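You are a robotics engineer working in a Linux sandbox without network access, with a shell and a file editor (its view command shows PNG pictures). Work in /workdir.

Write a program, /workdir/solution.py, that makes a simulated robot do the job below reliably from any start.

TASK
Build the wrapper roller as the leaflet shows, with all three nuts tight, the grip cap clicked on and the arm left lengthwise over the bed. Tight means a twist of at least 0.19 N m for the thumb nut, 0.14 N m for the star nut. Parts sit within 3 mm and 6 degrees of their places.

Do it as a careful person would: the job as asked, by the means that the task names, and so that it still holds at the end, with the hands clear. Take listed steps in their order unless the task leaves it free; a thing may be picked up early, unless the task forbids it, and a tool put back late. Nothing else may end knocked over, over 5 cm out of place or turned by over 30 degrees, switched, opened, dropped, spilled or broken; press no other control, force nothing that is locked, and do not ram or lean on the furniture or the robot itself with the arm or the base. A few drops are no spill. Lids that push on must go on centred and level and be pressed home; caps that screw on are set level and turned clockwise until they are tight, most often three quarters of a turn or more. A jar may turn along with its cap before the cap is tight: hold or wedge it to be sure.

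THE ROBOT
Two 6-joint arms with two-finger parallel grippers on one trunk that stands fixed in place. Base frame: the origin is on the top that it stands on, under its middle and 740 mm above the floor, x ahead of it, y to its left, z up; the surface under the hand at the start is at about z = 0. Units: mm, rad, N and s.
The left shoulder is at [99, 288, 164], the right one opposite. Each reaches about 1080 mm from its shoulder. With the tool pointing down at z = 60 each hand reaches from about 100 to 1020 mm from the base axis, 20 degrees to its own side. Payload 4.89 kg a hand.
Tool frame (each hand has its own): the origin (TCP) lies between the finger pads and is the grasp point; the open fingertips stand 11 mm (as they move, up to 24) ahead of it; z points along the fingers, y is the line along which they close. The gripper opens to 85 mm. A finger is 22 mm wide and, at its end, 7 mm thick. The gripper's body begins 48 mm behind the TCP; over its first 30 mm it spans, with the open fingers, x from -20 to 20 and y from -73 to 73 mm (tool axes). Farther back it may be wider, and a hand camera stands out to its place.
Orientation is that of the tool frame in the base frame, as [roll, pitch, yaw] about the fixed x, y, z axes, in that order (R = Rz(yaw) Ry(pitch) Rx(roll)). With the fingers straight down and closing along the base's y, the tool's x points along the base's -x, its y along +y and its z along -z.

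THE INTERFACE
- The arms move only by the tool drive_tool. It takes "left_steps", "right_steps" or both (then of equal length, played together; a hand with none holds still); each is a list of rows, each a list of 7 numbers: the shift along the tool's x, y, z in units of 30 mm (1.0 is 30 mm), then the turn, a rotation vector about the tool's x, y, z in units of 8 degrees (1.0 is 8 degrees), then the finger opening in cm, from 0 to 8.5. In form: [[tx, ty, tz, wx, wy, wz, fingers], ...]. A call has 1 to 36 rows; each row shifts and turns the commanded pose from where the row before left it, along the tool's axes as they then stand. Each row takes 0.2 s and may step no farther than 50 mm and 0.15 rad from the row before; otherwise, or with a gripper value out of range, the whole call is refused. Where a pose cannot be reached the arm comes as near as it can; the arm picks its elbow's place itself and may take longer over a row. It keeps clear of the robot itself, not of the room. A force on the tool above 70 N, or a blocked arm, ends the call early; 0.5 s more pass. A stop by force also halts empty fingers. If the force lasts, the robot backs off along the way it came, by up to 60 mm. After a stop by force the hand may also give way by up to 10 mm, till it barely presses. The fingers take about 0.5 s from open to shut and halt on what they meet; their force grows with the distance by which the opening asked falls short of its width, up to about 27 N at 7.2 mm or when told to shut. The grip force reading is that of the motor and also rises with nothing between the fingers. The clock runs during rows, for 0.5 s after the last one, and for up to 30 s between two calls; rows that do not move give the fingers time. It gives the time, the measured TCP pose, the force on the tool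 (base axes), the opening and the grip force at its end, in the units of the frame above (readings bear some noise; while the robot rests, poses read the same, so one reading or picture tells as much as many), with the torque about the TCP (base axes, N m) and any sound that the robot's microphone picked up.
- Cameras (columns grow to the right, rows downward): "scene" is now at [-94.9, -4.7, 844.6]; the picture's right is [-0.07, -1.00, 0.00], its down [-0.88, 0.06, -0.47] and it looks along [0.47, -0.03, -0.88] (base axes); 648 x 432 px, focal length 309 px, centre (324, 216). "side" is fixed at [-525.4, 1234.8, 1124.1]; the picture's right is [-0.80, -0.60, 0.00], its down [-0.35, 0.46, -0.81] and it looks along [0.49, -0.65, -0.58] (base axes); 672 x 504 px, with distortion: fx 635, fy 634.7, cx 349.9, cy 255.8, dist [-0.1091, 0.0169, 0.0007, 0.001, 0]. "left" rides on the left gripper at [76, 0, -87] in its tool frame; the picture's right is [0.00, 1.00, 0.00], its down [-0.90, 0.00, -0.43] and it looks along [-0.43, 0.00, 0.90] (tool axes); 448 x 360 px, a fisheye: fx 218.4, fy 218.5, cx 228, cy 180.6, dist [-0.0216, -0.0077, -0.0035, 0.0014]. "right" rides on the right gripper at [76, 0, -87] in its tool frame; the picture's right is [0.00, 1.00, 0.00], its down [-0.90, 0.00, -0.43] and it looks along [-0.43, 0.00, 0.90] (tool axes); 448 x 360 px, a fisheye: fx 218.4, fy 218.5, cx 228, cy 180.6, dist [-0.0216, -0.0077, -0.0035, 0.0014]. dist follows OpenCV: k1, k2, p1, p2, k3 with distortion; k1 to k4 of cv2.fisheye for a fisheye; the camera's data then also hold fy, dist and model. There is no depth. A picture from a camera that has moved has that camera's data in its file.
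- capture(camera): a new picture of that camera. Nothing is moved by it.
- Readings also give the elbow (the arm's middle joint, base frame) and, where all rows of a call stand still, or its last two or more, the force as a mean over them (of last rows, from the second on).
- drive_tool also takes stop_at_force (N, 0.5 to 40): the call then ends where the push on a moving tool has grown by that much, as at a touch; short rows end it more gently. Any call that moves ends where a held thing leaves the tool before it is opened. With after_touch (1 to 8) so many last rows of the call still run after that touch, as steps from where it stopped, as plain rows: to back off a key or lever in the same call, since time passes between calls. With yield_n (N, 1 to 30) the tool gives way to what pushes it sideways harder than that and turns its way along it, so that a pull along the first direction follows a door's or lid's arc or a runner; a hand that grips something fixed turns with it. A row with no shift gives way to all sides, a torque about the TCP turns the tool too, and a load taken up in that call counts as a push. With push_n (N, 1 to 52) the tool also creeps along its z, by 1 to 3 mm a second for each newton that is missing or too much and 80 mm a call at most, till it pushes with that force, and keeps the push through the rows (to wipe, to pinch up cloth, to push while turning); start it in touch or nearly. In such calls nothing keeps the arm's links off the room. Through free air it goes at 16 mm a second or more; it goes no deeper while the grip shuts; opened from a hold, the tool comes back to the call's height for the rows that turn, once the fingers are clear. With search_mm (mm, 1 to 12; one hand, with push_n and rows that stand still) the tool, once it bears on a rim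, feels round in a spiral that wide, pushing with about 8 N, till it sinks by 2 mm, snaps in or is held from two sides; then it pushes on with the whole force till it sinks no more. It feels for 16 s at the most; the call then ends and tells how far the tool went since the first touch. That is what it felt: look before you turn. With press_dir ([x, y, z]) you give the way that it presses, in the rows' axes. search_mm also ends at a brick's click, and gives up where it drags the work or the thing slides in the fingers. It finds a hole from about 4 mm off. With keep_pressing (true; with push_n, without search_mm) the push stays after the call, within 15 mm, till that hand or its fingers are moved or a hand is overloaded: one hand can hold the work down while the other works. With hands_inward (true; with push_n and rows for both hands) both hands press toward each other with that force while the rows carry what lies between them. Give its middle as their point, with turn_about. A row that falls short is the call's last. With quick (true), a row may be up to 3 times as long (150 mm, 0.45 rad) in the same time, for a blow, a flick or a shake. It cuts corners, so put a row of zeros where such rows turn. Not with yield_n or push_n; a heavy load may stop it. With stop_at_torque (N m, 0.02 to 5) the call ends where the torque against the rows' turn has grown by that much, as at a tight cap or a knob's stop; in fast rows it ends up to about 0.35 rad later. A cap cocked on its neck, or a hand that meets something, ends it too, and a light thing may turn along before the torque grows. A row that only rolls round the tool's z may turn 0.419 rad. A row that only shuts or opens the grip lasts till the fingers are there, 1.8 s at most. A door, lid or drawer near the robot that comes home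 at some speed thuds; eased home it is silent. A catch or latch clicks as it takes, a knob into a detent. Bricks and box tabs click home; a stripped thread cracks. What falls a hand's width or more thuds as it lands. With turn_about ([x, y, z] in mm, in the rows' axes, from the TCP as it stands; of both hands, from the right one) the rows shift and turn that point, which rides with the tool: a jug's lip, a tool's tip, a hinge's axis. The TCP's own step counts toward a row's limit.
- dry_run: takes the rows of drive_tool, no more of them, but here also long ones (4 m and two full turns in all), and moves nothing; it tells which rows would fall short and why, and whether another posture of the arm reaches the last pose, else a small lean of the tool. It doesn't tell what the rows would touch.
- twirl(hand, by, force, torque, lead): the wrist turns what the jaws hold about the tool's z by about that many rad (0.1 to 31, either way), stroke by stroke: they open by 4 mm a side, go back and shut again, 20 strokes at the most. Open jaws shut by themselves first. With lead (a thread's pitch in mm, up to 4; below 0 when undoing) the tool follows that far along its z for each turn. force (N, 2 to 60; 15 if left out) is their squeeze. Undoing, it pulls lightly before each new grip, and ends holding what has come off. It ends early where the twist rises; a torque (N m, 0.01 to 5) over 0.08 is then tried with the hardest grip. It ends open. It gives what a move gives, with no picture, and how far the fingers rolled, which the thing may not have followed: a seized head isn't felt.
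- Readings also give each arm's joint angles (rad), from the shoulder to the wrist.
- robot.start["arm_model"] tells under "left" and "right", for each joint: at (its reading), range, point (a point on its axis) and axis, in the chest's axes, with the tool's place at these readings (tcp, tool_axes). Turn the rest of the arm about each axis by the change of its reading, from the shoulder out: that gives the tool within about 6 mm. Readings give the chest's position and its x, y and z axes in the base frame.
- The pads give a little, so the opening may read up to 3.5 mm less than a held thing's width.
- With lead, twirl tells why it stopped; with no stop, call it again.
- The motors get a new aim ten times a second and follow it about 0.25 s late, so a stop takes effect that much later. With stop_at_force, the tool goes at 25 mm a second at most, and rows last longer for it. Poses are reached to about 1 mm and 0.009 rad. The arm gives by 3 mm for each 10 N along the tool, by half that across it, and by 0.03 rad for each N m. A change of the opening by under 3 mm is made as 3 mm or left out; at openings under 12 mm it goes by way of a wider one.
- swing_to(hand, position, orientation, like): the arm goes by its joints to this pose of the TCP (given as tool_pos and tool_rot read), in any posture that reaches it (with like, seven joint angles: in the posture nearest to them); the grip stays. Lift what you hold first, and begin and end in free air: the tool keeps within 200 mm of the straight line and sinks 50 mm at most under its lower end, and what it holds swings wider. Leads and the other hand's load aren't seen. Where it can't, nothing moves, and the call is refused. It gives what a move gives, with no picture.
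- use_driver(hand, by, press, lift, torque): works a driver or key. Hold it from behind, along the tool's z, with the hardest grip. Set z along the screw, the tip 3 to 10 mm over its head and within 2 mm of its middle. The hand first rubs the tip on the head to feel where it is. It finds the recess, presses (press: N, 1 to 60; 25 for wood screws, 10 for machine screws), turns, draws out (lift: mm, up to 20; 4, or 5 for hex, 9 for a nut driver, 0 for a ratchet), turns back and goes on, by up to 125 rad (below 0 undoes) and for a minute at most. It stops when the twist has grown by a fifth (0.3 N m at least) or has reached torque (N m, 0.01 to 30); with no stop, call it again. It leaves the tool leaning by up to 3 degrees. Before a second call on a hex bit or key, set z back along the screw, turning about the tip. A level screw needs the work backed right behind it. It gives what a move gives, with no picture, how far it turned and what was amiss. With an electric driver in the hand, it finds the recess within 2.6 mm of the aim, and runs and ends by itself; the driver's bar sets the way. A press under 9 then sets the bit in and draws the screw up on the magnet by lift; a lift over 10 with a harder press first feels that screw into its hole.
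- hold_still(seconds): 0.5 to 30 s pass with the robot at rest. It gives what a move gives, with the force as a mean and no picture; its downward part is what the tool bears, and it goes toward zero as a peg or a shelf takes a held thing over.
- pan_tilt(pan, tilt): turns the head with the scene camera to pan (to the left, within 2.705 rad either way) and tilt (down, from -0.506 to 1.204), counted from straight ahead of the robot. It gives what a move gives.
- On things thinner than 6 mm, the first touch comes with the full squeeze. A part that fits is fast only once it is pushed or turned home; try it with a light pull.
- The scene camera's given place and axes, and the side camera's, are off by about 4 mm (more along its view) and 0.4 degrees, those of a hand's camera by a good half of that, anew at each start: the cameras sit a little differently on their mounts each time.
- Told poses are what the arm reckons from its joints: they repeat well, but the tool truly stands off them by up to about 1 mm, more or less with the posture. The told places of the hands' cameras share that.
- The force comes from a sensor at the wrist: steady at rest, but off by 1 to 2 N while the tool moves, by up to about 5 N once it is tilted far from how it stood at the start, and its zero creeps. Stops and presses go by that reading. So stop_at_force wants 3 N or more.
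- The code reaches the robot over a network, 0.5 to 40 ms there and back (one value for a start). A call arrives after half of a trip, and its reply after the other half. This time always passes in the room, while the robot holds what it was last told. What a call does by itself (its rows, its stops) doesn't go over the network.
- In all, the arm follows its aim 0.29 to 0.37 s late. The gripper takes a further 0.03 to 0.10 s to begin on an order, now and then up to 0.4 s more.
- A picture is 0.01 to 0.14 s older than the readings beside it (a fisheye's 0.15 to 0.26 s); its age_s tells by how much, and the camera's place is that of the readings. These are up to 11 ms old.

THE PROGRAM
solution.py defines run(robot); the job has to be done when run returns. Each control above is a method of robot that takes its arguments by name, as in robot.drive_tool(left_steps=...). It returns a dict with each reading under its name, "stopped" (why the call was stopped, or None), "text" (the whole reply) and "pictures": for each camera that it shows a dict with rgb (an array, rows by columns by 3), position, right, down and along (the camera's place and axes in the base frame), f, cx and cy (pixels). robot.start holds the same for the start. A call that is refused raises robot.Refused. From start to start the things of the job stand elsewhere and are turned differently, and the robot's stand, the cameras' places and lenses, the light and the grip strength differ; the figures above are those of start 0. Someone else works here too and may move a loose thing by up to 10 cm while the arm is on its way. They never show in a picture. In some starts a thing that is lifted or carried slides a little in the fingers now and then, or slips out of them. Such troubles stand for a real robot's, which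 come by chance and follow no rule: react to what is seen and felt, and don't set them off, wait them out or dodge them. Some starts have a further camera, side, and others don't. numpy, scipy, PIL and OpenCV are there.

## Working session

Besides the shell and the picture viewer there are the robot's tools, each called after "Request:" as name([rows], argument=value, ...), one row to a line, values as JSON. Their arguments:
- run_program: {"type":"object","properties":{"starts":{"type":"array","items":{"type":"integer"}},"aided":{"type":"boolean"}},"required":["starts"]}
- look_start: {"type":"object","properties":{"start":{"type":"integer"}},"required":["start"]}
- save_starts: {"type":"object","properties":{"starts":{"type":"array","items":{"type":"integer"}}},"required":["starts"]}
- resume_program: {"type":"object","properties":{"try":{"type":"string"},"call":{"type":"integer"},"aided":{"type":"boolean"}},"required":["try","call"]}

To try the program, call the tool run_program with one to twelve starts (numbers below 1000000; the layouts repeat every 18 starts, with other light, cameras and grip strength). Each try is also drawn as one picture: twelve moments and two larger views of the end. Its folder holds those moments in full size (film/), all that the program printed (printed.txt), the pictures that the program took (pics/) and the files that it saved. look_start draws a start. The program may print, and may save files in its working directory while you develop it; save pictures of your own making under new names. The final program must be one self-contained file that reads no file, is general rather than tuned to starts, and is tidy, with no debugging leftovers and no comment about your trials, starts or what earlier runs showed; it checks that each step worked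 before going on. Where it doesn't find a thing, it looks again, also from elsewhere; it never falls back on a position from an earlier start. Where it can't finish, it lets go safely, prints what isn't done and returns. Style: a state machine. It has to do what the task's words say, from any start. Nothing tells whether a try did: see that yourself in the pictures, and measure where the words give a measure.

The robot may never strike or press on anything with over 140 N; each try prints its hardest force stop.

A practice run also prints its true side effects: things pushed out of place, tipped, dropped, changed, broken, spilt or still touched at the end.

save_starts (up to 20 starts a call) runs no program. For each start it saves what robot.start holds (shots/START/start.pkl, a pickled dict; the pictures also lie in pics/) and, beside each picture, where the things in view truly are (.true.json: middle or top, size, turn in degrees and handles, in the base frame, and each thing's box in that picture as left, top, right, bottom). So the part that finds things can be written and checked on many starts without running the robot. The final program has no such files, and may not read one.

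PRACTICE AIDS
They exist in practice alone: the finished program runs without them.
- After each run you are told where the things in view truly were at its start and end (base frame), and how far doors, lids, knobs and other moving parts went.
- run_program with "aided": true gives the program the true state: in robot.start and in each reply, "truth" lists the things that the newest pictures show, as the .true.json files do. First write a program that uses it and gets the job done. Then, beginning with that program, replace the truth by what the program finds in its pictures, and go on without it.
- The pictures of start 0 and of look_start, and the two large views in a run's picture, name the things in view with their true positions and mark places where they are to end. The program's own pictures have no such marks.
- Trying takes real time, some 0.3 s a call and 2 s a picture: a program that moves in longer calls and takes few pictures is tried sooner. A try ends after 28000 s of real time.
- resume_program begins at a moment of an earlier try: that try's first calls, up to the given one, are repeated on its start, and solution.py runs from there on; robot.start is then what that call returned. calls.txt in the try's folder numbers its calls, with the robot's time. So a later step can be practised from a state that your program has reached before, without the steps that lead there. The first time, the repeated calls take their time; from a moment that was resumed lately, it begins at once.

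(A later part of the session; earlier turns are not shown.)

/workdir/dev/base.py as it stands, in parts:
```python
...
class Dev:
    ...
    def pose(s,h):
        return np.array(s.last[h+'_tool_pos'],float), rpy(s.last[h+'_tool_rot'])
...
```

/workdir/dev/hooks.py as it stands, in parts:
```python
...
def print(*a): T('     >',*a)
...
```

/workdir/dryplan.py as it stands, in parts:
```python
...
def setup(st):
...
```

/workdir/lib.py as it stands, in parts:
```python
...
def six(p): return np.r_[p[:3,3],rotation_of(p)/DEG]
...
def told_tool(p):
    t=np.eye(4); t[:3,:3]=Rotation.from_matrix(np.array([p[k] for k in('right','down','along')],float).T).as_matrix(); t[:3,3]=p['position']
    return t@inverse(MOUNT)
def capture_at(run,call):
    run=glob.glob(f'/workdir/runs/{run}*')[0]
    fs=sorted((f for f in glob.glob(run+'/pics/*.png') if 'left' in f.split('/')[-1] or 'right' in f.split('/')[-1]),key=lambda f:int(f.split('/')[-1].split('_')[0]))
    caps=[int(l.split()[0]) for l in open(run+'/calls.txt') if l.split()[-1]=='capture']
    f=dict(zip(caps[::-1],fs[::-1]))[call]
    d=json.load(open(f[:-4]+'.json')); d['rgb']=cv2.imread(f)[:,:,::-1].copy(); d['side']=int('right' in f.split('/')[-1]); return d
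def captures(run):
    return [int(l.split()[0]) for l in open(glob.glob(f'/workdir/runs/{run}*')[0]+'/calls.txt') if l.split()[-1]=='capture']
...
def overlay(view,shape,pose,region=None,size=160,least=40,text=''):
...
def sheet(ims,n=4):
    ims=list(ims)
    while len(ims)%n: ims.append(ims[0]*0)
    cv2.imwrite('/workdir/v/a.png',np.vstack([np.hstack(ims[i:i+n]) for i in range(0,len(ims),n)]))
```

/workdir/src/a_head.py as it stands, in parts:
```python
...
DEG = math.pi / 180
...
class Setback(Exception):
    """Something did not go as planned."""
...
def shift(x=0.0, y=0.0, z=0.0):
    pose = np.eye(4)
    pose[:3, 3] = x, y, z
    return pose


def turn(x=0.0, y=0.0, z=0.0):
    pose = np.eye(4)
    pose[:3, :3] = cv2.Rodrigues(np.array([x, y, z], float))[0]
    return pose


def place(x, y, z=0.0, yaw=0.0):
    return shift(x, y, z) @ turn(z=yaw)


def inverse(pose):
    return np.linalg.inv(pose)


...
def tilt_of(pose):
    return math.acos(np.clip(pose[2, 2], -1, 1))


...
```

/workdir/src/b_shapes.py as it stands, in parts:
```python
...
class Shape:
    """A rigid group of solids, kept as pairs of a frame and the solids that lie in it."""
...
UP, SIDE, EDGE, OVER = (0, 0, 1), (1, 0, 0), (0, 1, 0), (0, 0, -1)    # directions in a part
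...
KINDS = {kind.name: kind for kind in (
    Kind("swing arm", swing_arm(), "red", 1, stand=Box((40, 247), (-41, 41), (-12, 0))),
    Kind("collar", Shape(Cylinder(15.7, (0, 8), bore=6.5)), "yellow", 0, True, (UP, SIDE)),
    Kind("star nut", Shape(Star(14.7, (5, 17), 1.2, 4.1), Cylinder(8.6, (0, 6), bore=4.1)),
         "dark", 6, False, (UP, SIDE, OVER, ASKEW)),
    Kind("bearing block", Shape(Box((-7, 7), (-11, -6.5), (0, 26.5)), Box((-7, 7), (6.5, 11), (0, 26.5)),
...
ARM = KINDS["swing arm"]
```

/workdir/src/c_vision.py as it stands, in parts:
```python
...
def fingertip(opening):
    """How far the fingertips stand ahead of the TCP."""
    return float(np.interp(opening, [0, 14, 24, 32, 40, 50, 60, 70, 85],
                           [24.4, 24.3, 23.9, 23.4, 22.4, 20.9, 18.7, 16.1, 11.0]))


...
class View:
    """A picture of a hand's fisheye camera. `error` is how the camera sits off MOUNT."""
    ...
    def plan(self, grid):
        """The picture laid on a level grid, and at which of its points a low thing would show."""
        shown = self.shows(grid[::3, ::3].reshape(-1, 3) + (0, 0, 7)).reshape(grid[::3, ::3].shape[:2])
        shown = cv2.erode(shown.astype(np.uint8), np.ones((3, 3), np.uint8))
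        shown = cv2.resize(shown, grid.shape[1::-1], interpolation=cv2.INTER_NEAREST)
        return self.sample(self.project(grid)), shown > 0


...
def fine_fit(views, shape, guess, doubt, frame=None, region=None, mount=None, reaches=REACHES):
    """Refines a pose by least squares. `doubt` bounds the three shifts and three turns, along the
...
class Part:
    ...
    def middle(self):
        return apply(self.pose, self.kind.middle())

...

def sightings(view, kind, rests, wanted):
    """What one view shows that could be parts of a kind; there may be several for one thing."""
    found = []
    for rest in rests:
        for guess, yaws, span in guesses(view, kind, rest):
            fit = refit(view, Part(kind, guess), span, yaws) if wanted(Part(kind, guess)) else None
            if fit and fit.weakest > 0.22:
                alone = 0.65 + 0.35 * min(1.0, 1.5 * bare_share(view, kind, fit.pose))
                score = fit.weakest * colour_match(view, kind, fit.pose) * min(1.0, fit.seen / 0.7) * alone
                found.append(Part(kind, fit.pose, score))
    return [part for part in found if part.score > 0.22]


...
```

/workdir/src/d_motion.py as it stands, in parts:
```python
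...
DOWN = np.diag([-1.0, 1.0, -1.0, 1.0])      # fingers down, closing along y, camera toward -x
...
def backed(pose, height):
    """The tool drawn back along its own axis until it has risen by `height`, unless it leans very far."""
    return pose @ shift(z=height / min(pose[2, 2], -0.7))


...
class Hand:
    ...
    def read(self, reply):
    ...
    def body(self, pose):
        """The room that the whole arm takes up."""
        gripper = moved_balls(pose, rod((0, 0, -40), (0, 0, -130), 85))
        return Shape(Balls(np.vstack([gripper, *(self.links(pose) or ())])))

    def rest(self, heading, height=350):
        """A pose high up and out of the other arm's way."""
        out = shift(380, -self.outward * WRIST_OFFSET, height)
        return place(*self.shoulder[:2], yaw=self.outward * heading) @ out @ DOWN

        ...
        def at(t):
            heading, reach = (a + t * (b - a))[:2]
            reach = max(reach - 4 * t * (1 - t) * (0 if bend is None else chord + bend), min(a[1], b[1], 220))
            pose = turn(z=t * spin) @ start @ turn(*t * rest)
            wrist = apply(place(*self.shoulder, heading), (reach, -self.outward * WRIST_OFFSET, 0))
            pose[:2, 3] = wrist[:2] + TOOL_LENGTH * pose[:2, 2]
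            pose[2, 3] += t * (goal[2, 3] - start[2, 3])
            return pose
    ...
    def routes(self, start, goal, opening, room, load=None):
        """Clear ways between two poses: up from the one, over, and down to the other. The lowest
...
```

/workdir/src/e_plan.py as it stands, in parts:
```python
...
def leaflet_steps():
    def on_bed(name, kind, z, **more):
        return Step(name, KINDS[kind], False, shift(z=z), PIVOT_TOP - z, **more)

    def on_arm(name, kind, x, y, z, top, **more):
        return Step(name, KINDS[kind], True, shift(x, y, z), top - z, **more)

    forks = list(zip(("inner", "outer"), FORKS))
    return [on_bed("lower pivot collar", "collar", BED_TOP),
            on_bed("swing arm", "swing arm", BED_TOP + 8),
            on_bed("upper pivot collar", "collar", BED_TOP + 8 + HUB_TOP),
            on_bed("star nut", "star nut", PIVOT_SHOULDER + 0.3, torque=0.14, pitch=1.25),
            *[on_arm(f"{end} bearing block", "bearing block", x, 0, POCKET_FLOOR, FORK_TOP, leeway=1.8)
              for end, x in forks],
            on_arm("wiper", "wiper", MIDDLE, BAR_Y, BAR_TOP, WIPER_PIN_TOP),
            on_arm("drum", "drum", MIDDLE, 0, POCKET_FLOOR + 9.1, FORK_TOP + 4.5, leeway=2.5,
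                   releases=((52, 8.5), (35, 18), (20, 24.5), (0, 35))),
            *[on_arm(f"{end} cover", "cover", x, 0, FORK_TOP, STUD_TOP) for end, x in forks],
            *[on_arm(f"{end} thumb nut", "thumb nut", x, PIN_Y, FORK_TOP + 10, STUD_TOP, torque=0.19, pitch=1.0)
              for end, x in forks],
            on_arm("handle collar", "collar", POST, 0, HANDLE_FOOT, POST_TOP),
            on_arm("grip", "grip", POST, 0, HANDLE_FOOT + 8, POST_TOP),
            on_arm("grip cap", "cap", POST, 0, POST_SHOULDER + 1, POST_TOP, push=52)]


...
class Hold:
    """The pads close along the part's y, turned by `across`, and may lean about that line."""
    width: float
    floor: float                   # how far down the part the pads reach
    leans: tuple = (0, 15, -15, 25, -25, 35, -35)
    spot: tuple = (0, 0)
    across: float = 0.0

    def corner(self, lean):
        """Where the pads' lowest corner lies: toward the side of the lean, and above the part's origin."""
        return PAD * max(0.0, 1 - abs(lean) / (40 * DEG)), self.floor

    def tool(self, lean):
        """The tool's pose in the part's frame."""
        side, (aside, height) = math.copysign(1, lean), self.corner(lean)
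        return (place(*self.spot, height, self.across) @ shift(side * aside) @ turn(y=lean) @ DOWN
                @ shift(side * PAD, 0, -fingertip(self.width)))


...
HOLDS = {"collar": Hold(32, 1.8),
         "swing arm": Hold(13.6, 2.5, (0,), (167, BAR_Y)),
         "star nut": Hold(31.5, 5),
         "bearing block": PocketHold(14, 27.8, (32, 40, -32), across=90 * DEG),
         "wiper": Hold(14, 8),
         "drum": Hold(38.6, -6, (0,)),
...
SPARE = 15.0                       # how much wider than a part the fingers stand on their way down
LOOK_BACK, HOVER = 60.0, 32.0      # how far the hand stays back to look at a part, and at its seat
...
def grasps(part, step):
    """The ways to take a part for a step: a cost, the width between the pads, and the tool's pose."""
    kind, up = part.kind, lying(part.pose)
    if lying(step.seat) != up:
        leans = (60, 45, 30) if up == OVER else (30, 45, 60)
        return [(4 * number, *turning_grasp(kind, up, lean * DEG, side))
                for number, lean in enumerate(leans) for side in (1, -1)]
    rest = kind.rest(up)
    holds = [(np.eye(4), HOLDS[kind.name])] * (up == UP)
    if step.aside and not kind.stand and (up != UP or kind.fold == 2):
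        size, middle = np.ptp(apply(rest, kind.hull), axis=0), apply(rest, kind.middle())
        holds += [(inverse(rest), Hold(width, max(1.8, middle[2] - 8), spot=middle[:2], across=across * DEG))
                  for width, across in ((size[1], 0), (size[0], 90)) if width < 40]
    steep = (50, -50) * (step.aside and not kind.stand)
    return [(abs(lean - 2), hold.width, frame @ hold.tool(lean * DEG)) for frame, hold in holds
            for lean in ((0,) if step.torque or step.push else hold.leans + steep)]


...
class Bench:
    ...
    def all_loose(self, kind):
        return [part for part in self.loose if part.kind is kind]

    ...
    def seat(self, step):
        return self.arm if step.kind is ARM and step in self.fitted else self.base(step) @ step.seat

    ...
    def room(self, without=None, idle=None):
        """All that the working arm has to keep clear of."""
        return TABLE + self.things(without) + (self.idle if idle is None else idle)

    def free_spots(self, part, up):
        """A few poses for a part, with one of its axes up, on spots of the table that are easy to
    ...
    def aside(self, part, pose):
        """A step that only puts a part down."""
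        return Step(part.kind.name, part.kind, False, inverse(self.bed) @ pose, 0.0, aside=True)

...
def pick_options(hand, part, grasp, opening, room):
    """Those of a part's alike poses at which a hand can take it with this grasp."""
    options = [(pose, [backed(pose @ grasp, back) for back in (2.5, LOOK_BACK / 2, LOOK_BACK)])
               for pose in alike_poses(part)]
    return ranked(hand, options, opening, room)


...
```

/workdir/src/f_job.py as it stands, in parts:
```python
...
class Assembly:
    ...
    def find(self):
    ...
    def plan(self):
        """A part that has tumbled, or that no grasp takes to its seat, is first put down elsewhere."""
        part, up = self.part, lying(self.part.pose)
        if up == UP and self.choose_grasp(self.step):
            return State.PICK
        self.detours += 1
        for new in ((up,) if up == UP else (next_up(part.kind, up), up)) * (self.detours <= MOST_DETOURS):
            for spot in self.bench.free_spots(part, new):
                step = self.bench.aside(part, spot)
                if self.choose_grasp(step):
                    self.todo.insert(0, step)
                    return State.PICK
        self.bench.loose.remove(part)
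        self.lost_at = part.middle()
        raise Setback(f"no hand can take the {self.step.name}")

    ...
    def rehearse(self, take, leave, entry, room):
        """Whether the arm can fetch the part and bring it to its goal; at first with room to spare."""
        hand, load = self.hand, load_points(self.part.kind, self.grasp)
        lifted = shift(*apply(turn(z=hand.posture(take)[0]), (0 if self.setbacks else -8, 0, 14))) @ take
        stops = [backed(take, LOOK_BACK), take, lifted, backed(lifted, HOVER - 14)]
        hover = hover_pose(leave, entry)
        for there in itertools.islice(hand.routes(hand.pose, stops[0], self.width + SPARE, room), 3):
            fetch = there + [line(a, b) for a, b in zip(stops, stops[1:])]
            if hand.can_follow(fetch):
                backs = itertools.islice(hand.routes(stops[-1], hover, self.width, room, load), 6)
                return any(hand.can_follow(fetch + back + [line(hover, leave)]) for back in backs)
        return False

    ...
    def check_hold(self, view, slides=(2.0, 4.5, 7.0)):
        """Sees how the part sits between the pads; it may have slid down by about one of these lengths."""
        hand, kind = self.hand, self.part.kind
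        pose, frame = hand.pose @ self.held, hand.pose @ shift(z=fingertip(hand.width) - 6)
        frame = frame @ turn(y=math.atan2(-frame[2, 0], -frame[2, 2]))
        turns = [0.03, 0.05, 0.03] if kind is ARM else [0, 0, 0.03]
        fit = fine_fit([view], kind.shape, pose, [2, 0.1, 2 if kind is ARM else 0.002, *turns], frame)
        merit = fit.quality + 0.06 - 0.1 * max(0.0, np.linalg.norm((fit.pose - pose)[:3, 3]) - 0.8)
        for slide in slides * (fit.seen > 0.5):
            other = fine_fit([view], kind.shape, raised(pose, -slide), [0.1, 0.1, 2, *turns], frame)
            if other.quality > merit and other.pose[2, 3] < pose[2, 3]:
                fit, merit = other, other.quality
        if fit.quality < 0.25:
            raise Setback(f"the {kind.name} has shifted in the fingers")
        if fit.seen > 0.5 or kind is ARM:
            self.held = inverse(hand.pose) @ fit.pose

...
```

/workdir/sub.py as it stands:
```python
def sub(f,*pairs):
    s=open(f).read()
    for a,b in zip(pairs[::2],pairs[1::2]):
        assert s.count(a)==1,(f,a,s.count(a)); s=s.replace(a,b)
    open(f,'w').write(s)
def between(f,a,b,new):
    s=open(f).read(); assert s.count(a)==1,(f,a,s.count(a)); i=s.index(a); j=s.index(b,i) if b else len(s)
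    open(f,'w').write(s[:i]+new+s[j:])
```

View /workdir/v/b.png

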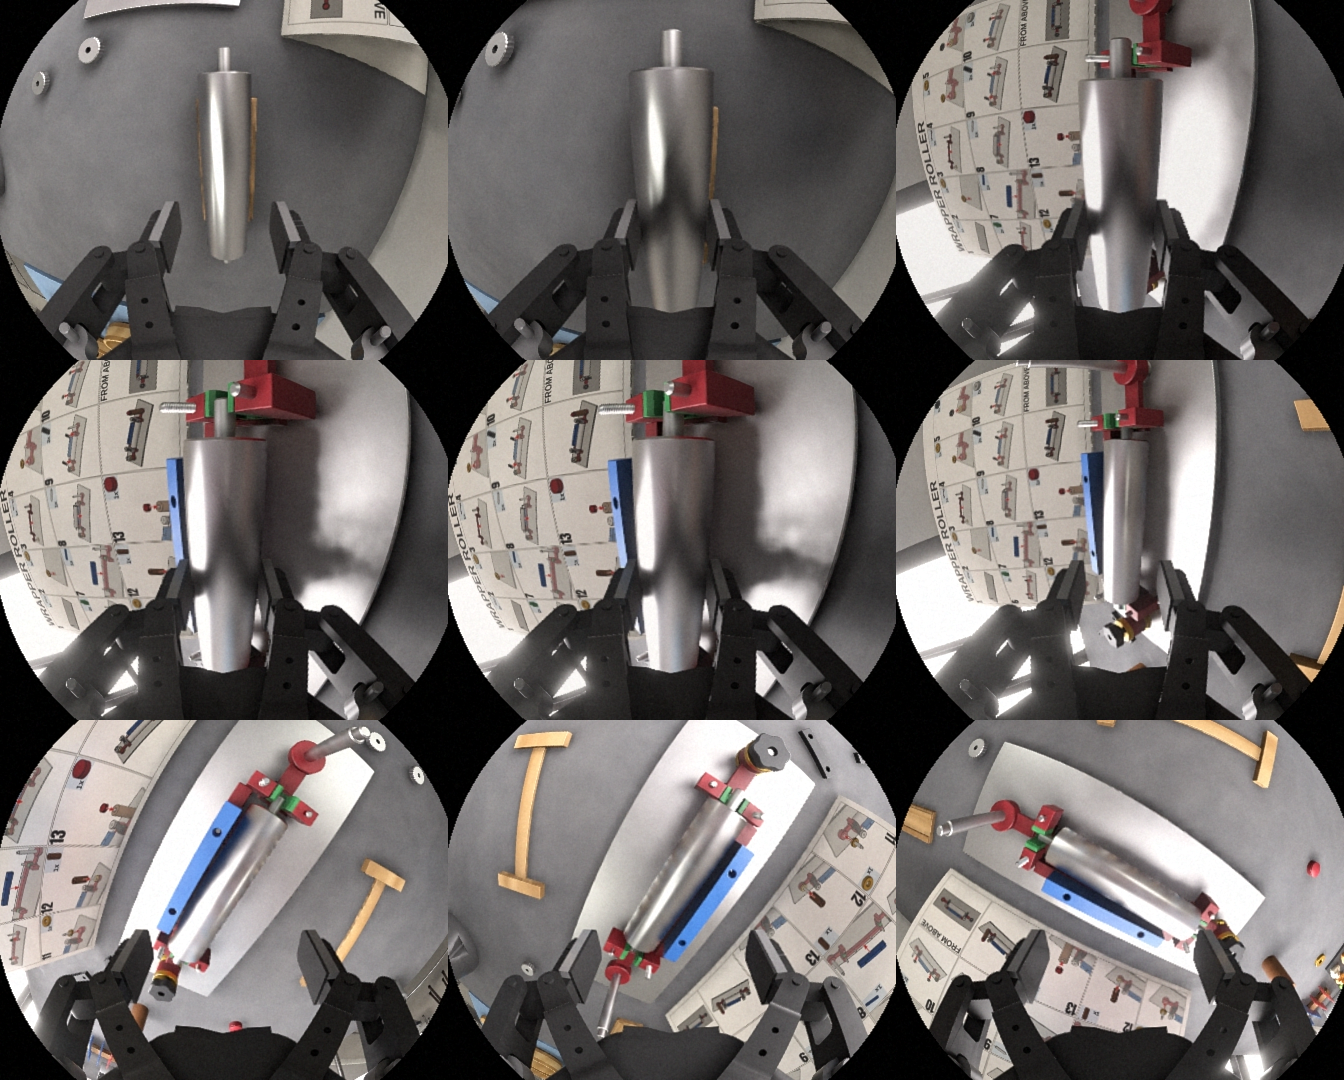

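View /workdir/v/a.png

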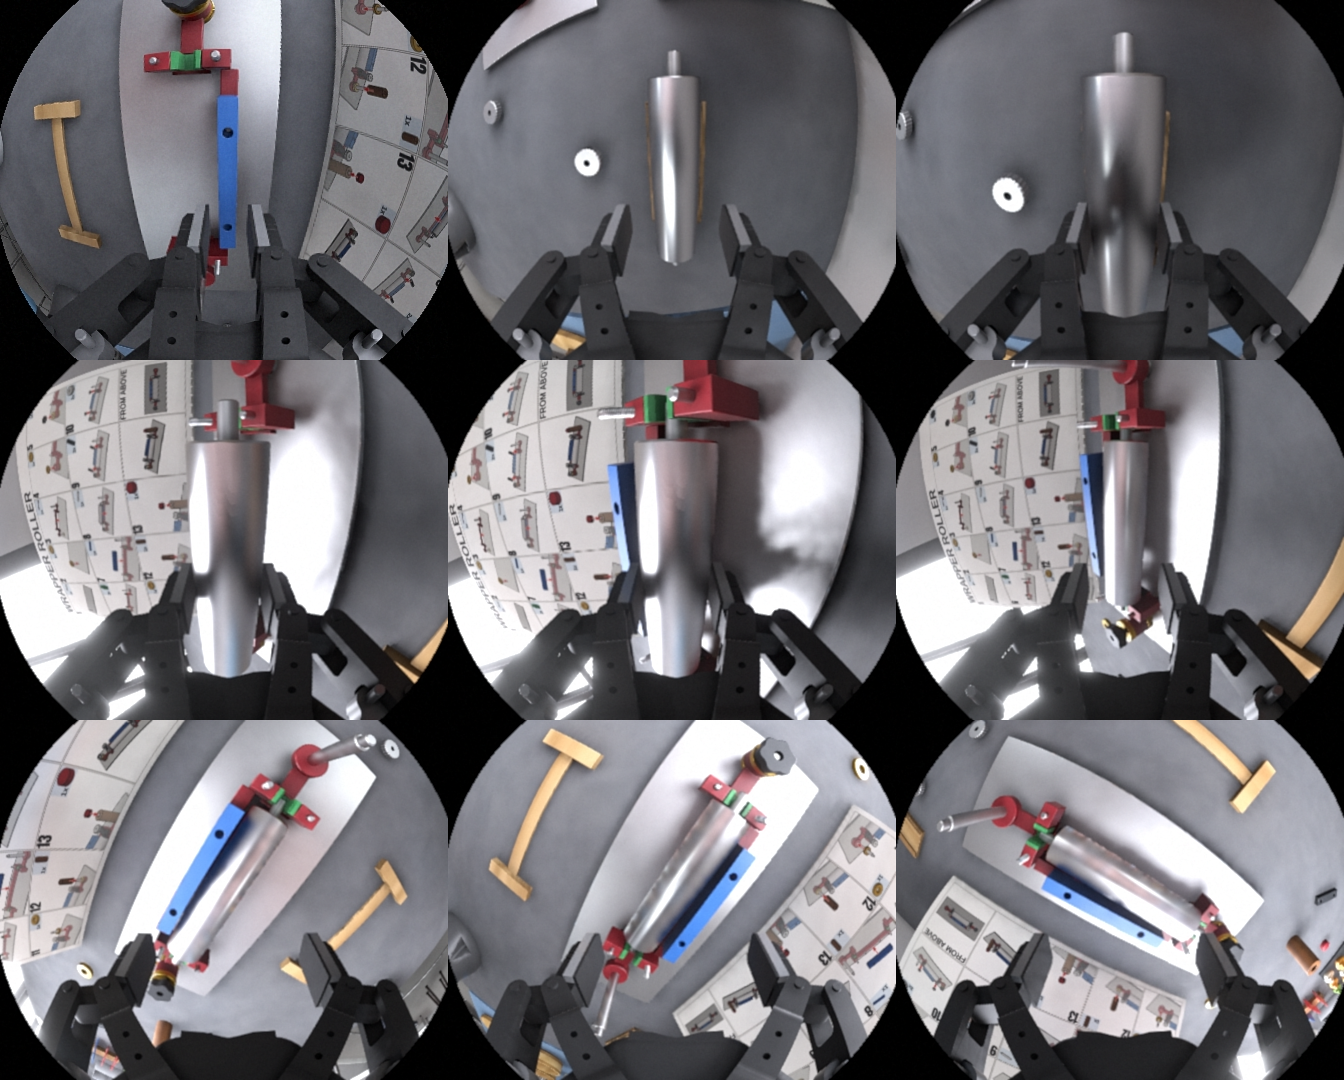

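```bash
cd /workdir; cat > t90.py <<'E'
from lib import *
k=KINDS['drum']; g=HOLDS['drum'].tool(0); ims=[]
def V(run,c,op=38):
    p=capture_at(run,c); return View(p,told_tool(p),op,np.eye(4))
for run,cs in (('041_start115',(288,293,296,303)),('041_start124',(310,315,318))):
    for c in cs:
        v=V(run,c); fr=v.tool@shift(z=fingertip(38)-6); best=None
        for pitch in (-4,-2,0,2,4):
            guess=fr@turn(y=pitch*DEG)@inverse(fr)@v.tool@inverse(g)
            f=fine_fit([v],k.shape,guess,[4,1,1.5,0,0.08,0.03],fr,reaches=(4,3,2,1.5,1.2))
            if best is None or f.quality>best.quality: best=f
        f0=fine_fit([v],k.shape,v.tool@inverse(g),[4,1,0.002,0,0,0.03],fr,reaches=(4,3,2,1.5,1.2))
        print(run,c,'tool',six(v.tool@DOWN),'free',six(g@inverse(v.tool)@best.pose),round(best.quality,2),round(best.seen,2),'rigid',six(g@inverse(v.tool)@f0.pose),round(f0.quality,2))
        ims.append(overlay(v,k.shape,best.pose,size=200,text=str(c)))
sheet(ims)
E
python3 t90.py; grep -h -A14 "s7 .*pick\|PICK.*drum" runs/040_start101/trace.txt | head -5; awk '$1>=283 && $1<=312' runs/041_start115/calls.txt | tr '\n' ';'; awk '$1>=305 && $1<=324' runs/041_start124/calls.txt | tr '\n' ';'; grep -n "drum\|check_" runs/040_start101/trace.txt | sed -n 1,40p | cut -c1-200 | grep -i drum
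```

```text
041_start115 288 tool [ 494.09 -392.77   44.19   -0.24    0.11  -83.63] free [-3.41 -0.84 -2.87  0.02 -0.72  0.47] 0.56 0.72 rigid [-2.36  0.38  0.    0.    0.   -0.25] 0.4
041_start115 293 tool [364.25 -49.14  90.35 -40.78 -40.67  82.77] free [ 0.95 -1.84  0.75 -0.    0.19 -0.05] 0.8 0.74 rigid [ 0.97 -1.78  0.   -0.   -0.   -0.14] 0.76
041_start115 296 tool [399.68 -48.95  55.03 -41.27 -40.96  83.05] free [ 1.72 -1.88  0.81  0.    0.17 -0.17] 0.79 0.73 rigid [ 1.74 -1.9   0.    0.    0.   -0.08] 0.73
041_start115 303 tool [399.69 -48.42  52.19 -40.74 -41.6   82.17] free [ 1.67 -1.9   0.82 -0.01 -1.09 -0.29] 0.74 0.72 rigid [ 1.38 -1.78  0.   -0.   -0.   -0.18] 0.66
041_start124 310 tool [ 506.12 -411.59   43.35   -0.17   -0.4  -100.87] free [-0.73  1.15 -4.41 -0.01  2.36  0.43] 0.54 0.82 rigid [ 0.06  0.26 -0.   -0.   -0.   -0.12] 0.42
041_start124 315 tool [350.81 -48.7   91.65 -39.78 -40.87  81.57] free [ 2.11 -0.24  1.33  0.   -1.08 -0.24] 0.75 0.68 rigid [-1.76 -0.39  0.    0.    0.   -0.39] 0.6
041_start124 318 tool [387.29 -48.22  52.05 -39.38 -41.44  81.36] free [ 2.64 -0.47  1.65  0.   -0.66 -0.28] 0.71 0.68 rigid [ 2.46 -0.27  0.   -0.    0.    0.03] 0.6
283 508.2 s drive_tool;284 508.2 s capture;285 510.0 s drive_tool;286 512.5 s drive_tool;287 514.1 s drive_tool;288 514.1 s capture;289 516.1 s drive_tool;290 516.6 s dry_run;291 524.5 s drive_tool;292 528.5 s drive_tool;293 528.5 s capture;294 531.2 s drive_tool;295 533.9 s drive_tool;296 533.9 s capture;297 535.9 s drive_tool;298 537.9 s drive_tool;299 539.8 s drive_tool;300 541.6 s drive_tool;301 543.6 s drive_tool;302 545.6 s drive_tool;303 545.6 s capture;304 547.6 s drive_tool;305 549.5 s drive_tool;306 551.6 s drive_tool;307 553.0 s drive_tool;308 553.0 s dry_run;309 555.2 s drive_tool;310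 555.2 s capture;311 555.6 s dry_run;312 559.6 s drive_tool;305 566.6 s drive_tool;306 566.6 s capture;307 568.3 s drive_tool;308 570.8 s drive_tool;309 572.8 s drive_tool;310 572.8 s capture;311 574.8 s drive_tool;312 575.4 s dry_run;313 583.2 s drive_tool;314 587.6 s drive_tool;315 587.6 s capture;316 590.4 s drive_tool;317 593.3 s drive_tool;318 593.3 s capture;319 596.2 s drive_tool;320 597.6 s drive_tool;321 597.6 s dry_run;322 599.8 s drive_tool;323 599.8 s capture;324 600.2 s dry_run;252:271   492 ===== 7 drum
```

View /workdir/v/a.png

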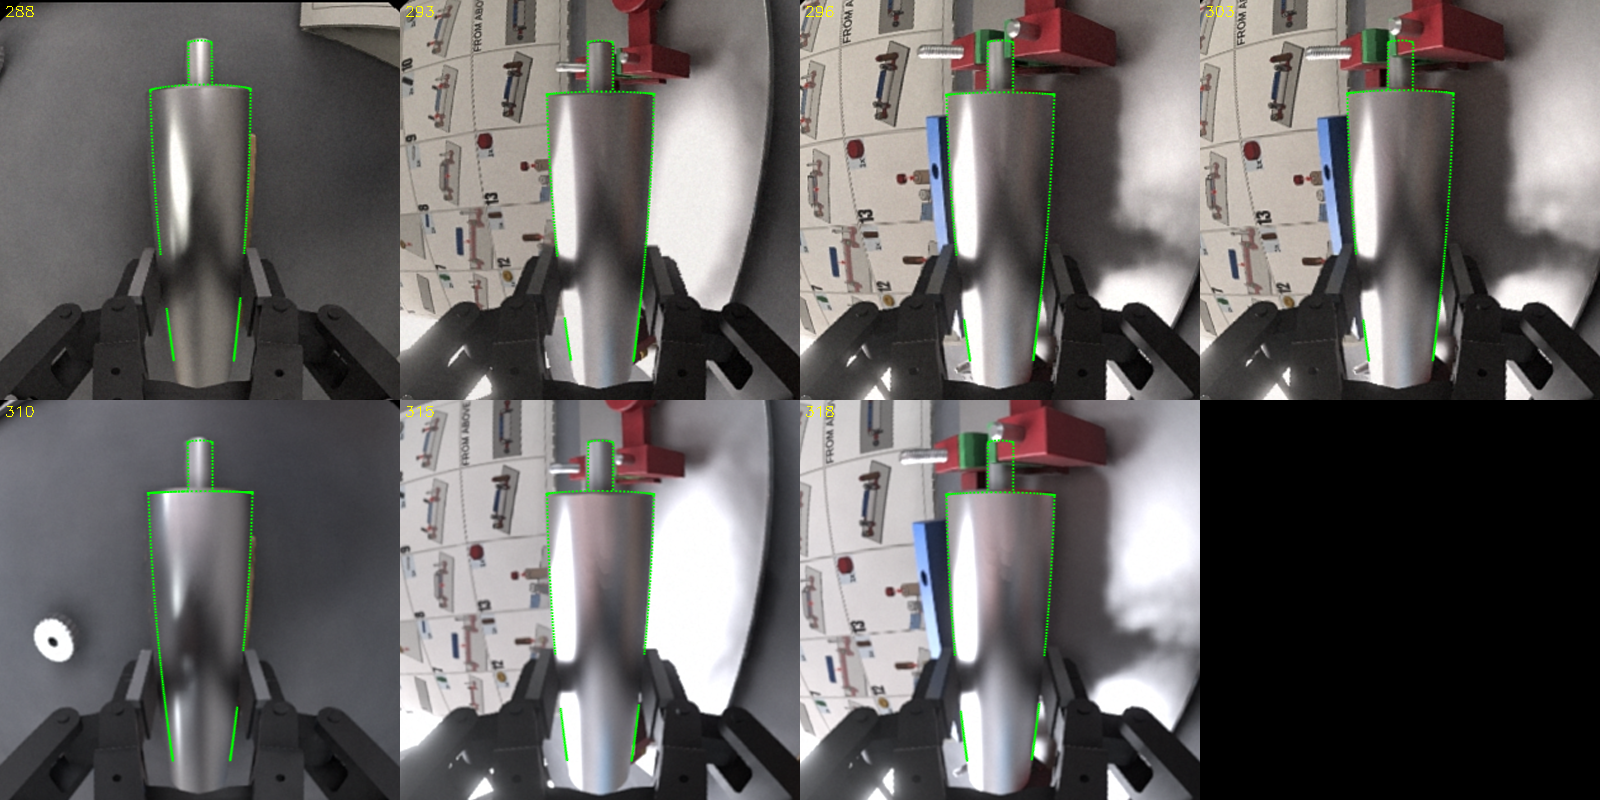

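```bash
cd /workdir; nproc; cat > t91.py <<'E'
from lib import *
import multiprocessing as mp
k=KINDS['drum']; g=HOLDS['drum'].tool(0)
def job(run):
    out=[]; cs=captures(run); prev=None
    for c in cs:
        p=capture_at(run,c); t=told_tool(p)
        if abs(t[2,1])>0.3 and abs(t[2,0])<0.06 and t[2,3]<130:
            for cc,pp in ((prev,)if not out else ())+((c,p),):
                v=View(pp,told_tool(pp),38,np.eye(4)); fr=v.tool@shift(z=fingertip(38)-6); pose=v.tool@inverse(g)
                fs=[fine_fit([v],k.shape,pose@shift(x),[2,1,0.002,0,0,0.03],fr) for x in (-9,-6,-4,-2,0,2,4,6,9)]
                b=max(fs,key=lambda f:f.weakest)
                out.append(f"  {cc} x={six(inverse(pose)@b.pose)[0]:+.1f} q={b.quality:.2f} | "+' '.join(f"{six(inverse(pose)@f.pose)[0]:+.1f}:{f.weakest:.2f}" for f in fs))
            if len(out)>=2: break
        prev=(c,p)
    return run+'\n'+'\n'.join(out)
runs=sorted(r.split('/')[-1] for r in glob.glob('runs/04[01]_*') if '112' not in r)
with mp.Pool(min(8,mp.cpu_count())) as P: print('\n'.join(P.map(job,runs)))
E
time OMP_NUM_THREADS=1 OPENBLAS_NUM_THREADS=1 timeout 60 python3 t91.py; python3 - <<'E'
import pickle,numpy as np
for s in (1,4):
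    d=pickle.load(open(f'/workdir/shots/{s}/start.pkl','rb')); print(s,[np.add(d['chest position'],d['arm_model'][h]['point'][0]) for h in('left','right')])
E
awk '{print $4}' runs/041_start112/calls.txt | uniq -c | tail -32 | tr '\n' ' '
```

```text
2
040_start100
  328 x=-2.7 q=0.48 | -8.4:0.07 -5.9:0.13 -2.7:0.45 -2.7:0.45 +0.6:0.12 +1.9:0.11 +3.4:0.09 +6.4:0.09 +8.9:0.10
  333 x=-2.7 q=0.53 | -8.2:0.37 -5.3:0.43 -3.4:0.47 -2.7:0.52 -0.6:0.11 +1.2:0.15 +4.3:0.17 +6.0:0.12 +8.6:0.14
040_start101
  280 x=+1.0 q=0.49 | -9.0:0.00 -6.0:0.00 -3.1:0.04 -2.1:0.08 -0.0:0.45 +1.0:0.46 +3.8:0.03 +5.4:0.04 +8.1:0.04
  285 x=+0.0 q=0.51 | -9.0:0.44 -5.9:0.30 -4.0:0.31 -1.6:0.43 +0.0:0.49 +1.0:0.49 +4.0:0.08 +6.2:0.08 +9.7:0.09
040_start102
  291 x=-0.6 q=0.42 | -9.0:0.00 -5.5:0.02 -3.4:0.08 -1.5:0.36 -0.6:0.37 +2.7:0.07 +5.0:0.07 +6.0:0.07 +9.8:0.04
  296 x=-0.6 q=0.74 | -9.4:0.21 -4.8:0.31 -4.2:0.30 -1.6:0.58 -0.6:0.67 +2.2:0.04 +2.7:0.09 +6.3:0.07 +8.3:0.09
040_start103
  278 x=+1.1 q=0.35 | -8.8:0.01 -6.0:0.03 -3.3:0.07 -2.1:0.13 +0.0:0.30 +1.1:0.30 +4.3:0.03 +5.6:0.02 +9.6:0.05
  283 x=+1.2 q=0.39 | -9.2:0.22 -6.4:0.29 -4.5:0.35 -2.3:0.28 -0.1:0.35 +1.2:0.36 +4.9:0.11 +6.6:0.13 +8.0:0.16
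040_start104
  375 x=-1.2 q=0.45 | -8.9:0.01 -4.9:0.08 -3.7:0.08 -1.2:0.42 -1.2:0.42 +1.7:0.06 +3.6:0.03 +5.4:0.04 +9.4:0.04
  380 x=-1.1 q=0.44 | -8.4:0.28 -5.6:0.32 -3.2:0.38 -2.0:0.39 -1.1:0.40 +3.2:0.13 +5.5:0.12 +5.5:0.12 +9.2:0.09
040_start105
  278 x=-0.2 q=0.58 | -9.0:0.00 -5.4:0.04 -3.6:0.13 -1.2:0.43 -0.2:0.55 +2.5:0.06 +4.6:0.03 +5.7:0.04 +9.6:0.02
  283 x=-1.4 q=0.45 | -9.5:0.22 -6.9:0.28 -3.0:0.39 -1.4:0.40 -0.3:0.39 +3.7:0.08 +5.3:0.05 +5.4:0.04 +9.8:0.05
040_start107
  288 x=-0.4 q=0.53 | -9.0:0.00 -5.7:0.02 -4.0:0.09 -0.4:0.51 -0.4:0.51 +2.5:0.05 +3.6:0.02 +6.2:0.03 +8.9:0.02
  292 x=-0.2 q=0.53 | -9.0:0.23 -6.1:0.21 -3.5:0.36 -1.9:0.32 -0.2:0.53 +2.0:0.07 +3.7:0.06 +5.9:0.08 +9.0:0.07
040_start92
  293 x=-1.8 q=0.46 | -9.0:0.00 -5.6:0.06 -3.9:0.11 -1.8:0.43 +0.1:0.03 +2.3:0.02 +3.5:0.04 +6.1:0.02 +9.6:0.02
  297 x=-1.7 q=0.56 | -9.7:0.36 -6.3:0.23 -2.7:0.52 -1.7:0.52 -1.7:0.52 +1.8:0.05 +4.6:0.06 +6.5:0.06 +9.4:0.06
040_start96
  276 x=+0.3 q=0.59 | -9.3:0.01 -6.0:0.00 -3.3:0.09 -0.6:0.55 +0.3:0.55 +0.3:0.56 +5.1:0.04 +5.5:0.04 +9.5:0.02
  281 x=+0.3 q=0.75 | -8.5:0.26 -5.8:0.31 -3.6:0.32 -2.0:0.36 -0.5:0.57 +0.3:0.61 +4.7:0.08 +6.2:0.07 +9.4:0.06
040_start99
  306 x=+0.6 q=0.35 | -8.9:0.02 -6.1:0.00 -4.3:0.04 -1.7:0.09 +0.6:0.33 +1.5:0.32 +3.6:0.02 +5.5:0.02 +8.8:0.01
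  311 x=+0.8 q=0.79 | -8.6:0.23 -5.8:0.36 -3.6:0.24 -1.6:0.37 +0.8:0.72 +0.8:0.71 +3.2:0.10 +4.6:0.07 +8.4:0.06
041_start108
  269 x=+0.9 q=0.42 | -9.0:0.00 -6.0:0.00 -4.0:0.00 -0.7:0.14 +0.9:0.38 +1.7:0.35 +5.8:0.05 +5.6:0.02 +8.4:0.02
  274 x=+1.0 q=0.56 | -7.7:0.25 -5.7:0.30 -3.5:0.23 -2.8:0.34 +1.0:0.55 +1.0:0.55 +3.8:0.06 +5.8:0.05 +8.6:0.06
041_start109
  301 x=+1.4 q=0.52 | -8.7:0.02 -5.8:0.02 -3.6:0.03 -1.6:0.11 +0.4:0.49 +1.4:0.50 +4.5:0.10 +5.4:0.07 +9.1:0.05
  306 x=+0.5 q=0.58 | -8.0:0.25 -4.9:0.35 -3.0:0.38 -1.6:0.40 +0.5:0.55 +1.4:0.54 +3.1:0.10 +6.3:0.05 +9.3:0.08
041_start111
  326 x=+2.3 q=0.63 | -9.0:0.00 -6.0:0.00 -4.0:0.00 -1.9:0.01 +1.4:0.48 +2.3:0.62 +2.3:0.62 +6.3:0.02 +9.1:0.03
  330 x=+2.3 q=0.58 | -10.2:0.23 -4.9:0.36 -4.1:0.32 -2.5:0.34 -0.4:0.35 +2.3:0.56 +2.3:0.56 +6.4:0.09 +9.7:0.12
041_start113
  313 x=+0.1 q=0.42 | -9.0:0.00 -6.0:0.01 -3.3:0.12 -0.6:0.40 +0.1:0.42 +2.0:0.05 +4.7:0.05 +5.7:0.03 +8.7:0.03
  318 x=-0.9 q=0.51 | -8.4:0.18 -5.4:0.33 -3.6:0.32 -0.9:0.50 +0.1:0.49 +0.2:0.49 +2.4:0.08 +5.5:0.08 +7.1:0.07
041_start115
  288 x=-2.4 q=0.40 | -8.8:0.06 -5.9:0.10 -3.3:0.35 -2.4:0.36 -0.5:0.11 +1.4:0.10 +4.3:0.06 +5.9:0.11 +9.3:0.10
  293 x=+1.0 q=0.76 | -8.7:0.26 -5.5:0.36 -4.4:0.38 -2.7:0.36 +1.0:0.76 +1.0:0.76 +3.6:0.10 +5.5:0.13 +8.7:0.09
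041_start116
  278 x=-1.1 q=0.55 | -9.5:0.08 -6.3:0.05 -2.7:0.15 -1.1:0.50 -1.1:0.50 +2.0:0.10 +4.6:0.11 +6.4:0.10 +8.9:0.08
  283 x=-0.1 q=0.65 | -9.1:0.23 -5.1:0.34 -4.7:0.31 -1.0:0.64 -0.1:0.64 +1.5:0.07 +3.7:0.08 +5.0:0.13 +8.1:0.10
041_start122
  383 x=-2.8 q=0.46 | -8.9:0.01 -6.0:0.13 -3.8:0.41 -2.8:0.42 -0.8:0.07 +1.6:0.04 +2.9:0.05 +5.5:0.04 +9.2:0.05
  388 x=-2.8 q=0.60 | -8.9:0.35 -6.2:0.38 -3.7:0.57 -2.8:0.57 +0.3:0.12 +2.0:0.14 +4.6:0.13 +5.0:0.15 +8.9:0.11
041_start123
  286 x=-0.5 q=0.50 | -9.0:0.01 -5.5:0.03 -3.1:0.10 -1.5:0.47 -0.5:0.48 +1.8:0.07 +4.7:0.04 +5.8:0.04 +9.8:0.06
  291 x=-1.5 q=0.57 | -9.0:0.20 -5.4:0.19 -3.1:0.47 -1.5:0.56 -0.5:0.54 +1.9:0.12 +4.2:0.06 +6.0:0.07 +9.2:0.05
041_start124
  310 x=-1.0 q=0.40 | -9.0:0.00 -5.5:0.04 -3.2:0.12 -1.0:0.37 +0.1:0.37 +0.1:0.37 +3.8:0.05 +6.9:0.04 +9.5:0.04
  315 x=+2.8 q=0.67 | -9.1:0.16 -5.1:0.34 -4.0:0.29 -2.3:0.29 -0.6:0.18 +2.8:0.57 +2.8:0.57 +6.2:0.07 +8.1:0.09
1 [array([ 59.9, 419.9, 164. ]), array([  59.9, -420.1,  164. ])]
4 [array([ 60.1, 420.1, 163.8]), array([  60.1, -419.9,  163.8])]
      7 dry_run       1 drive_tool      13 dry_run       1 drive_tool      19 dry_run       1 drive_tool      19 dry_run       1 drive_tool      13 dry_run       1 drive_tool      13 dry_run       1 drive_tool       7 dry_run       1 drive_tool      19 dry_run       1 drive_tool       7 dry_run       1 drive_tool      49 dry_run       1 drive_tool      25 dry_run       1 drive_tool      31 dry_run       1 drive_tool      28 dry_run       1 drive_tool       7 dry_run       1 drive_tool       4 dry_run       1 drive_tool       7 dry_run       1 drive_tool real	0m6.438s
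user	0m10.286s
sys	0m0.325s
```

View /workdir/runs/041_start112/film.png

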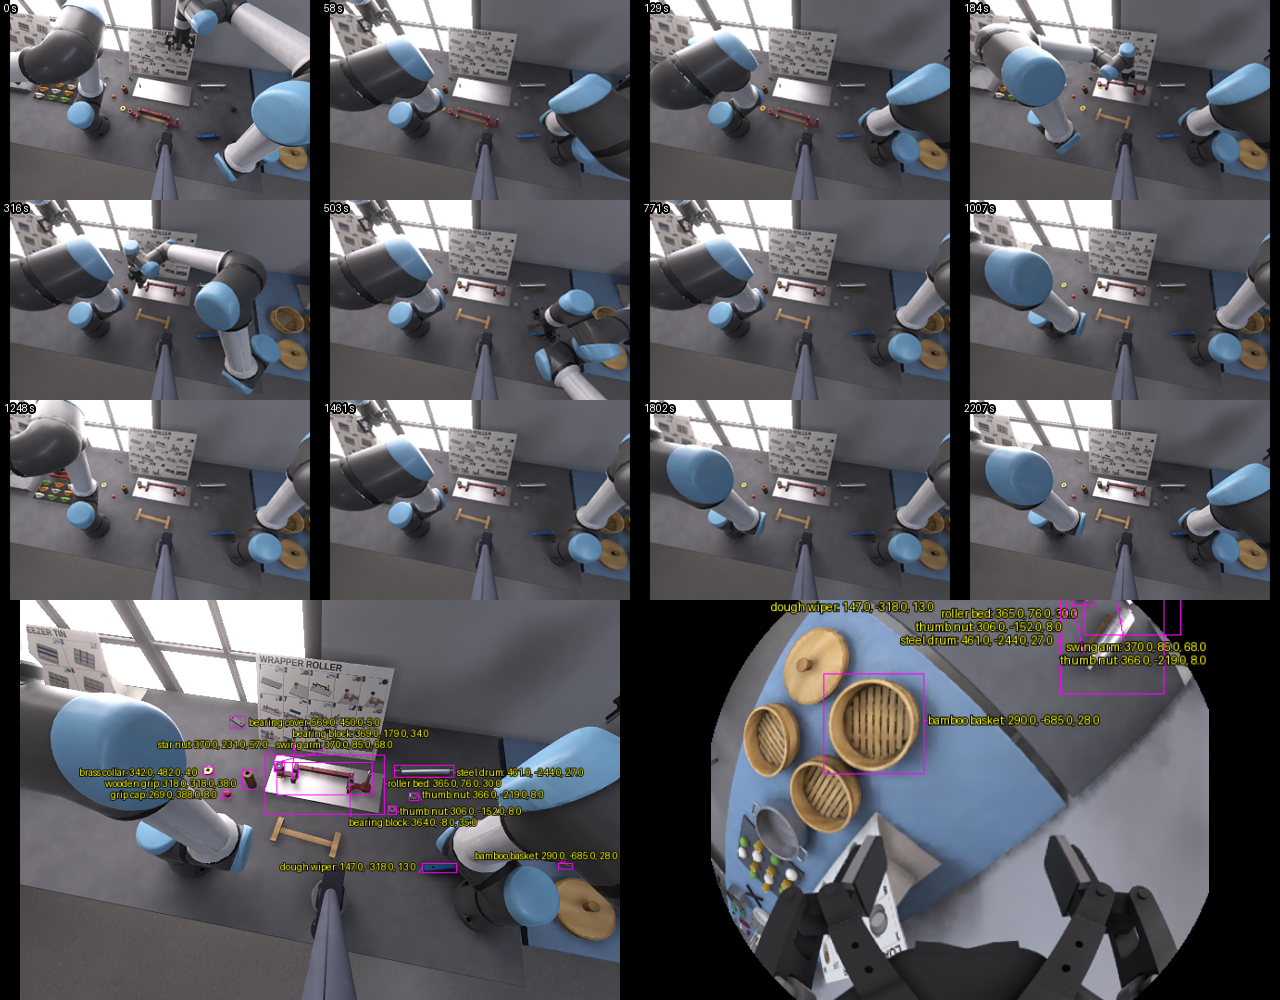

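```bash
cd /workdir; cp -r src src_bak_041; cat > t92.py <<'E'
from dryplan import *
def upto(st,name):
    job=setup(st); b=job.bench
    while job.step.name!=name:
        s=job.todo.pop(0); parts=b.all_loose(s.kind)
        p=min(parts,key=lambda p:p.middle()[1]) if s.kind.name=='thumb nut' else parts[0]
        b.loose.remove(p)
        if s.kind.stand: b.stands[s.kind.name]=Shape(s.kind.stand).at(p.pose)
        if s.kind is ARM: b.arm=b.seat(s)
        b.fitted.append(s)
    return job
if sys.argv[1]=='nut':
    job=upto(1,'outer thumb nut'); b=job.bench
    for k in range(3):
        job.find(); job.plan(); h=job.hand; h.opening=job.width+SPARE
        goal=backed(job.part.pose@job.grasp,LOOK_BACK)
        print(job.part.middle(),h.side,'aside',job.step.aside,'width',h.width,'lean',round(tilt_of(goal@DOWN)/DEG),'routes wide',len(list(itertools.islice(h.routes(h.pose,goal,85,b.room()),1))),'narrow',len(list(itertools.islice(h.routes(h.pose,goal,h.opening,b.room()),1))),flush=True)
        if not job.step.aside: break
        job.part.pose=b.seat(job.todo.pop(0))@job.goal
else:
    job=upto(4,'wiper'); b=job.bench; w,=b.all_loose(KINDS['wiper']); w.pose=place(147,-318,0,105*DEG); job.find()
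    step=b.aside(w,next(b.free_spots(w,UP))); h=job.hands[0]; room=b.room(w,job.hands[1].body(job.hands[1].rest(110*DEG)))
    for c,width,g in grasps(w,step):
        for p in pick_options(h,w,g,width+SPARE,room): t=p@g; print(round(c),t[:3,3].round(),round(tilt_of(t@DOWN)/DEG),end='; ')
E
(OMP_NUM_THREADS=1 timeout 25 python3 t92.py nut > /tmp/before.txt 2>&1 &) ; sleep 2
python3 - <<'E'
exec(open('sub.py').read())
sub('src/f_job.py','''        for there in itertools.islice(hand.routes(hand.pose, stops[0], self.width + SPARE, room), 3):
''','''        opening = max(self.width + SPARE, hand.width)          # the fingers only narrow on the way
        for there in itertools.islice(hand.routes(hand.pose, stops[0], opening, self.bench.room()), 3):
''')
sub('src/f_job.py','''        turns = [0.03, 0.05, 0.03] if kind is ARM else [0, 0, 0.03]
''','''        if kind.name == "drum":
            pose = pose @ shift(lengthwise_slide(view, kind.shape, pose, frame))
        turns = [0.03, 0.05, 0.03] if kind is ARM else [0, 0, 0.03]
''')
sub('src/f_job.py','''        self.lost_at = part.middle()
        raise Setback(f"no hand can take the {self.step.name}")''','''        self.lost_at, self.setbacks = part.middle(), self.setbacks + 2
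        raise Setback(f"no hand can take the {self.step.name}")''')
sub('src/c_vision.py','''def sightings(''','''def lengthwise_slide(view, shape, pose, frame):
    """How far a long part has slid along its x axis. Only its ends tell, so its weakest edges decide."""
    fits = [fine_fit([view], shape, pose @ shift(x), [2, 1, 0.002, 0, 0, 0.03], frame)
            for x in (0, -2, 2, -4, 4, -6, 6, -8, 8)]
    best = max(fits, key=lambda fit: fit.weakest)
    return (inverse(pose) @ best.pose)[0, 3] if best.weakest > fits[0].weakest + 0.15 else 0.0


def sightings(''')
sub('src/e_plan.py','''    across: float = 0.0

''','''    across: float = 0.0
    cost: float = 0.0              # as much as so many degrees of lean

''')
sub('src/e_plan.py','''        holds += [(inverse(rest), Hold(width, max(1.8, middle[2] - 8), spot=middle[:2], across=across * DEG))
                  for width, across in ((size[1], 0), (size[0], 90)) if width < 40]
''','''        end = (size[:2] / 2 - 14) * (size[:2] > 100)           # a long part may be taken by either end, too
        holds += [(inverse(rest), Hold(width, max(1.8, middle[2] - 8), spot=middle[:2] + side * end,
                                       across=across * DEG, cost=20 * abs(side)))
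                  for width, across in ((size[1], 0), (size[0], 90)) if width < 40
                  for side in (0, *(1, -1) * bool(end.any()))]
''')
sub('src/e_plan.py','''    return [(abs(lean - 2), hold.width,''','''    return [(hold.cost + abs(lean - 2), hold.width,''')
E
cat > t93.py <<'E'
from lib import *
k=KINDS['drum']; g=HOLDS['drum'].tool(0)
for run,c0,cs in (('041_start115',288,(293,296,303)),('041_start124',310,(315,318)),('040_start101',280,(285,)),('040_start103',278,(283,)),('040_start104',375,(380,)),('040_start105',278,(283,)),('040_start100',328,(333,))):
    def V(c): p=capture_at(run,c); return View(p,told_tool(p),38,np.eye(4))
    v=V(c0); F=lambda v:v.tool@shift(z=fingertip(38)-6); pose=v.tool@inverse(g)
    pose=pose@shift(lengthwise_slide(v,k.shape,pose,F(v))); held=inverse(v.tool)@fine_fit([v],k.shape,pose,[2,1,.002,0,0,.03],F(v)).pose
    print(run,[round(float(lengthwise_slide(V(c),k.shape,V(c).tool@held,F(V(c)))),1) for c in cs])
E
export OMP_NUM_THREADS=1; python3 t93.py; echo BEFORE; cat /tmp/before.txt; (timeout 25 python3 t92.py wiper > /tmp/w.txt 2>&1 &); echo AFTER; timeout 40 python3 t92.py nut; cat /tmp/w.txt; echo
```

```text
041_start115 [0.0, 0.0, 0.0]
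041_start124 [2.8, 0.0]
040_start101 [0.0]
040_start103 [0.0]
040_start104 [0.0]
040_start105 [0.0]
040_start100 [0.0]
BEFORE
[ 286.  -419.     7.5] left aside False width 85.2 lean 0 routes wide 0 narrow 1
AFTER
[ 286.  -419.     7.5] left aside False width 85.2 lean 0 routes wide 1 narrow 0
2 [ 147. -318.   32.] 0; 17 [ 146. -316.   34.] 15; 27 [ 146. -314.   35.] 25; 37 [ 145. -312.   34.] 35; 2 [ 147. -318.   29.] 0; 17 [ 146. -316.   31.] 15; 27 [ 146. -314.   32.] 25; 37 [ 145. -312.   31.] 35; 47 [ 159. -363.   32.] 25; 57 [ 159. -361.   31.] 35; 22 [ 134. -269.   29.] 0; 37 [ 133. -266.   31.] 15; 47 [ 133. -265.   32.] 25; 
```

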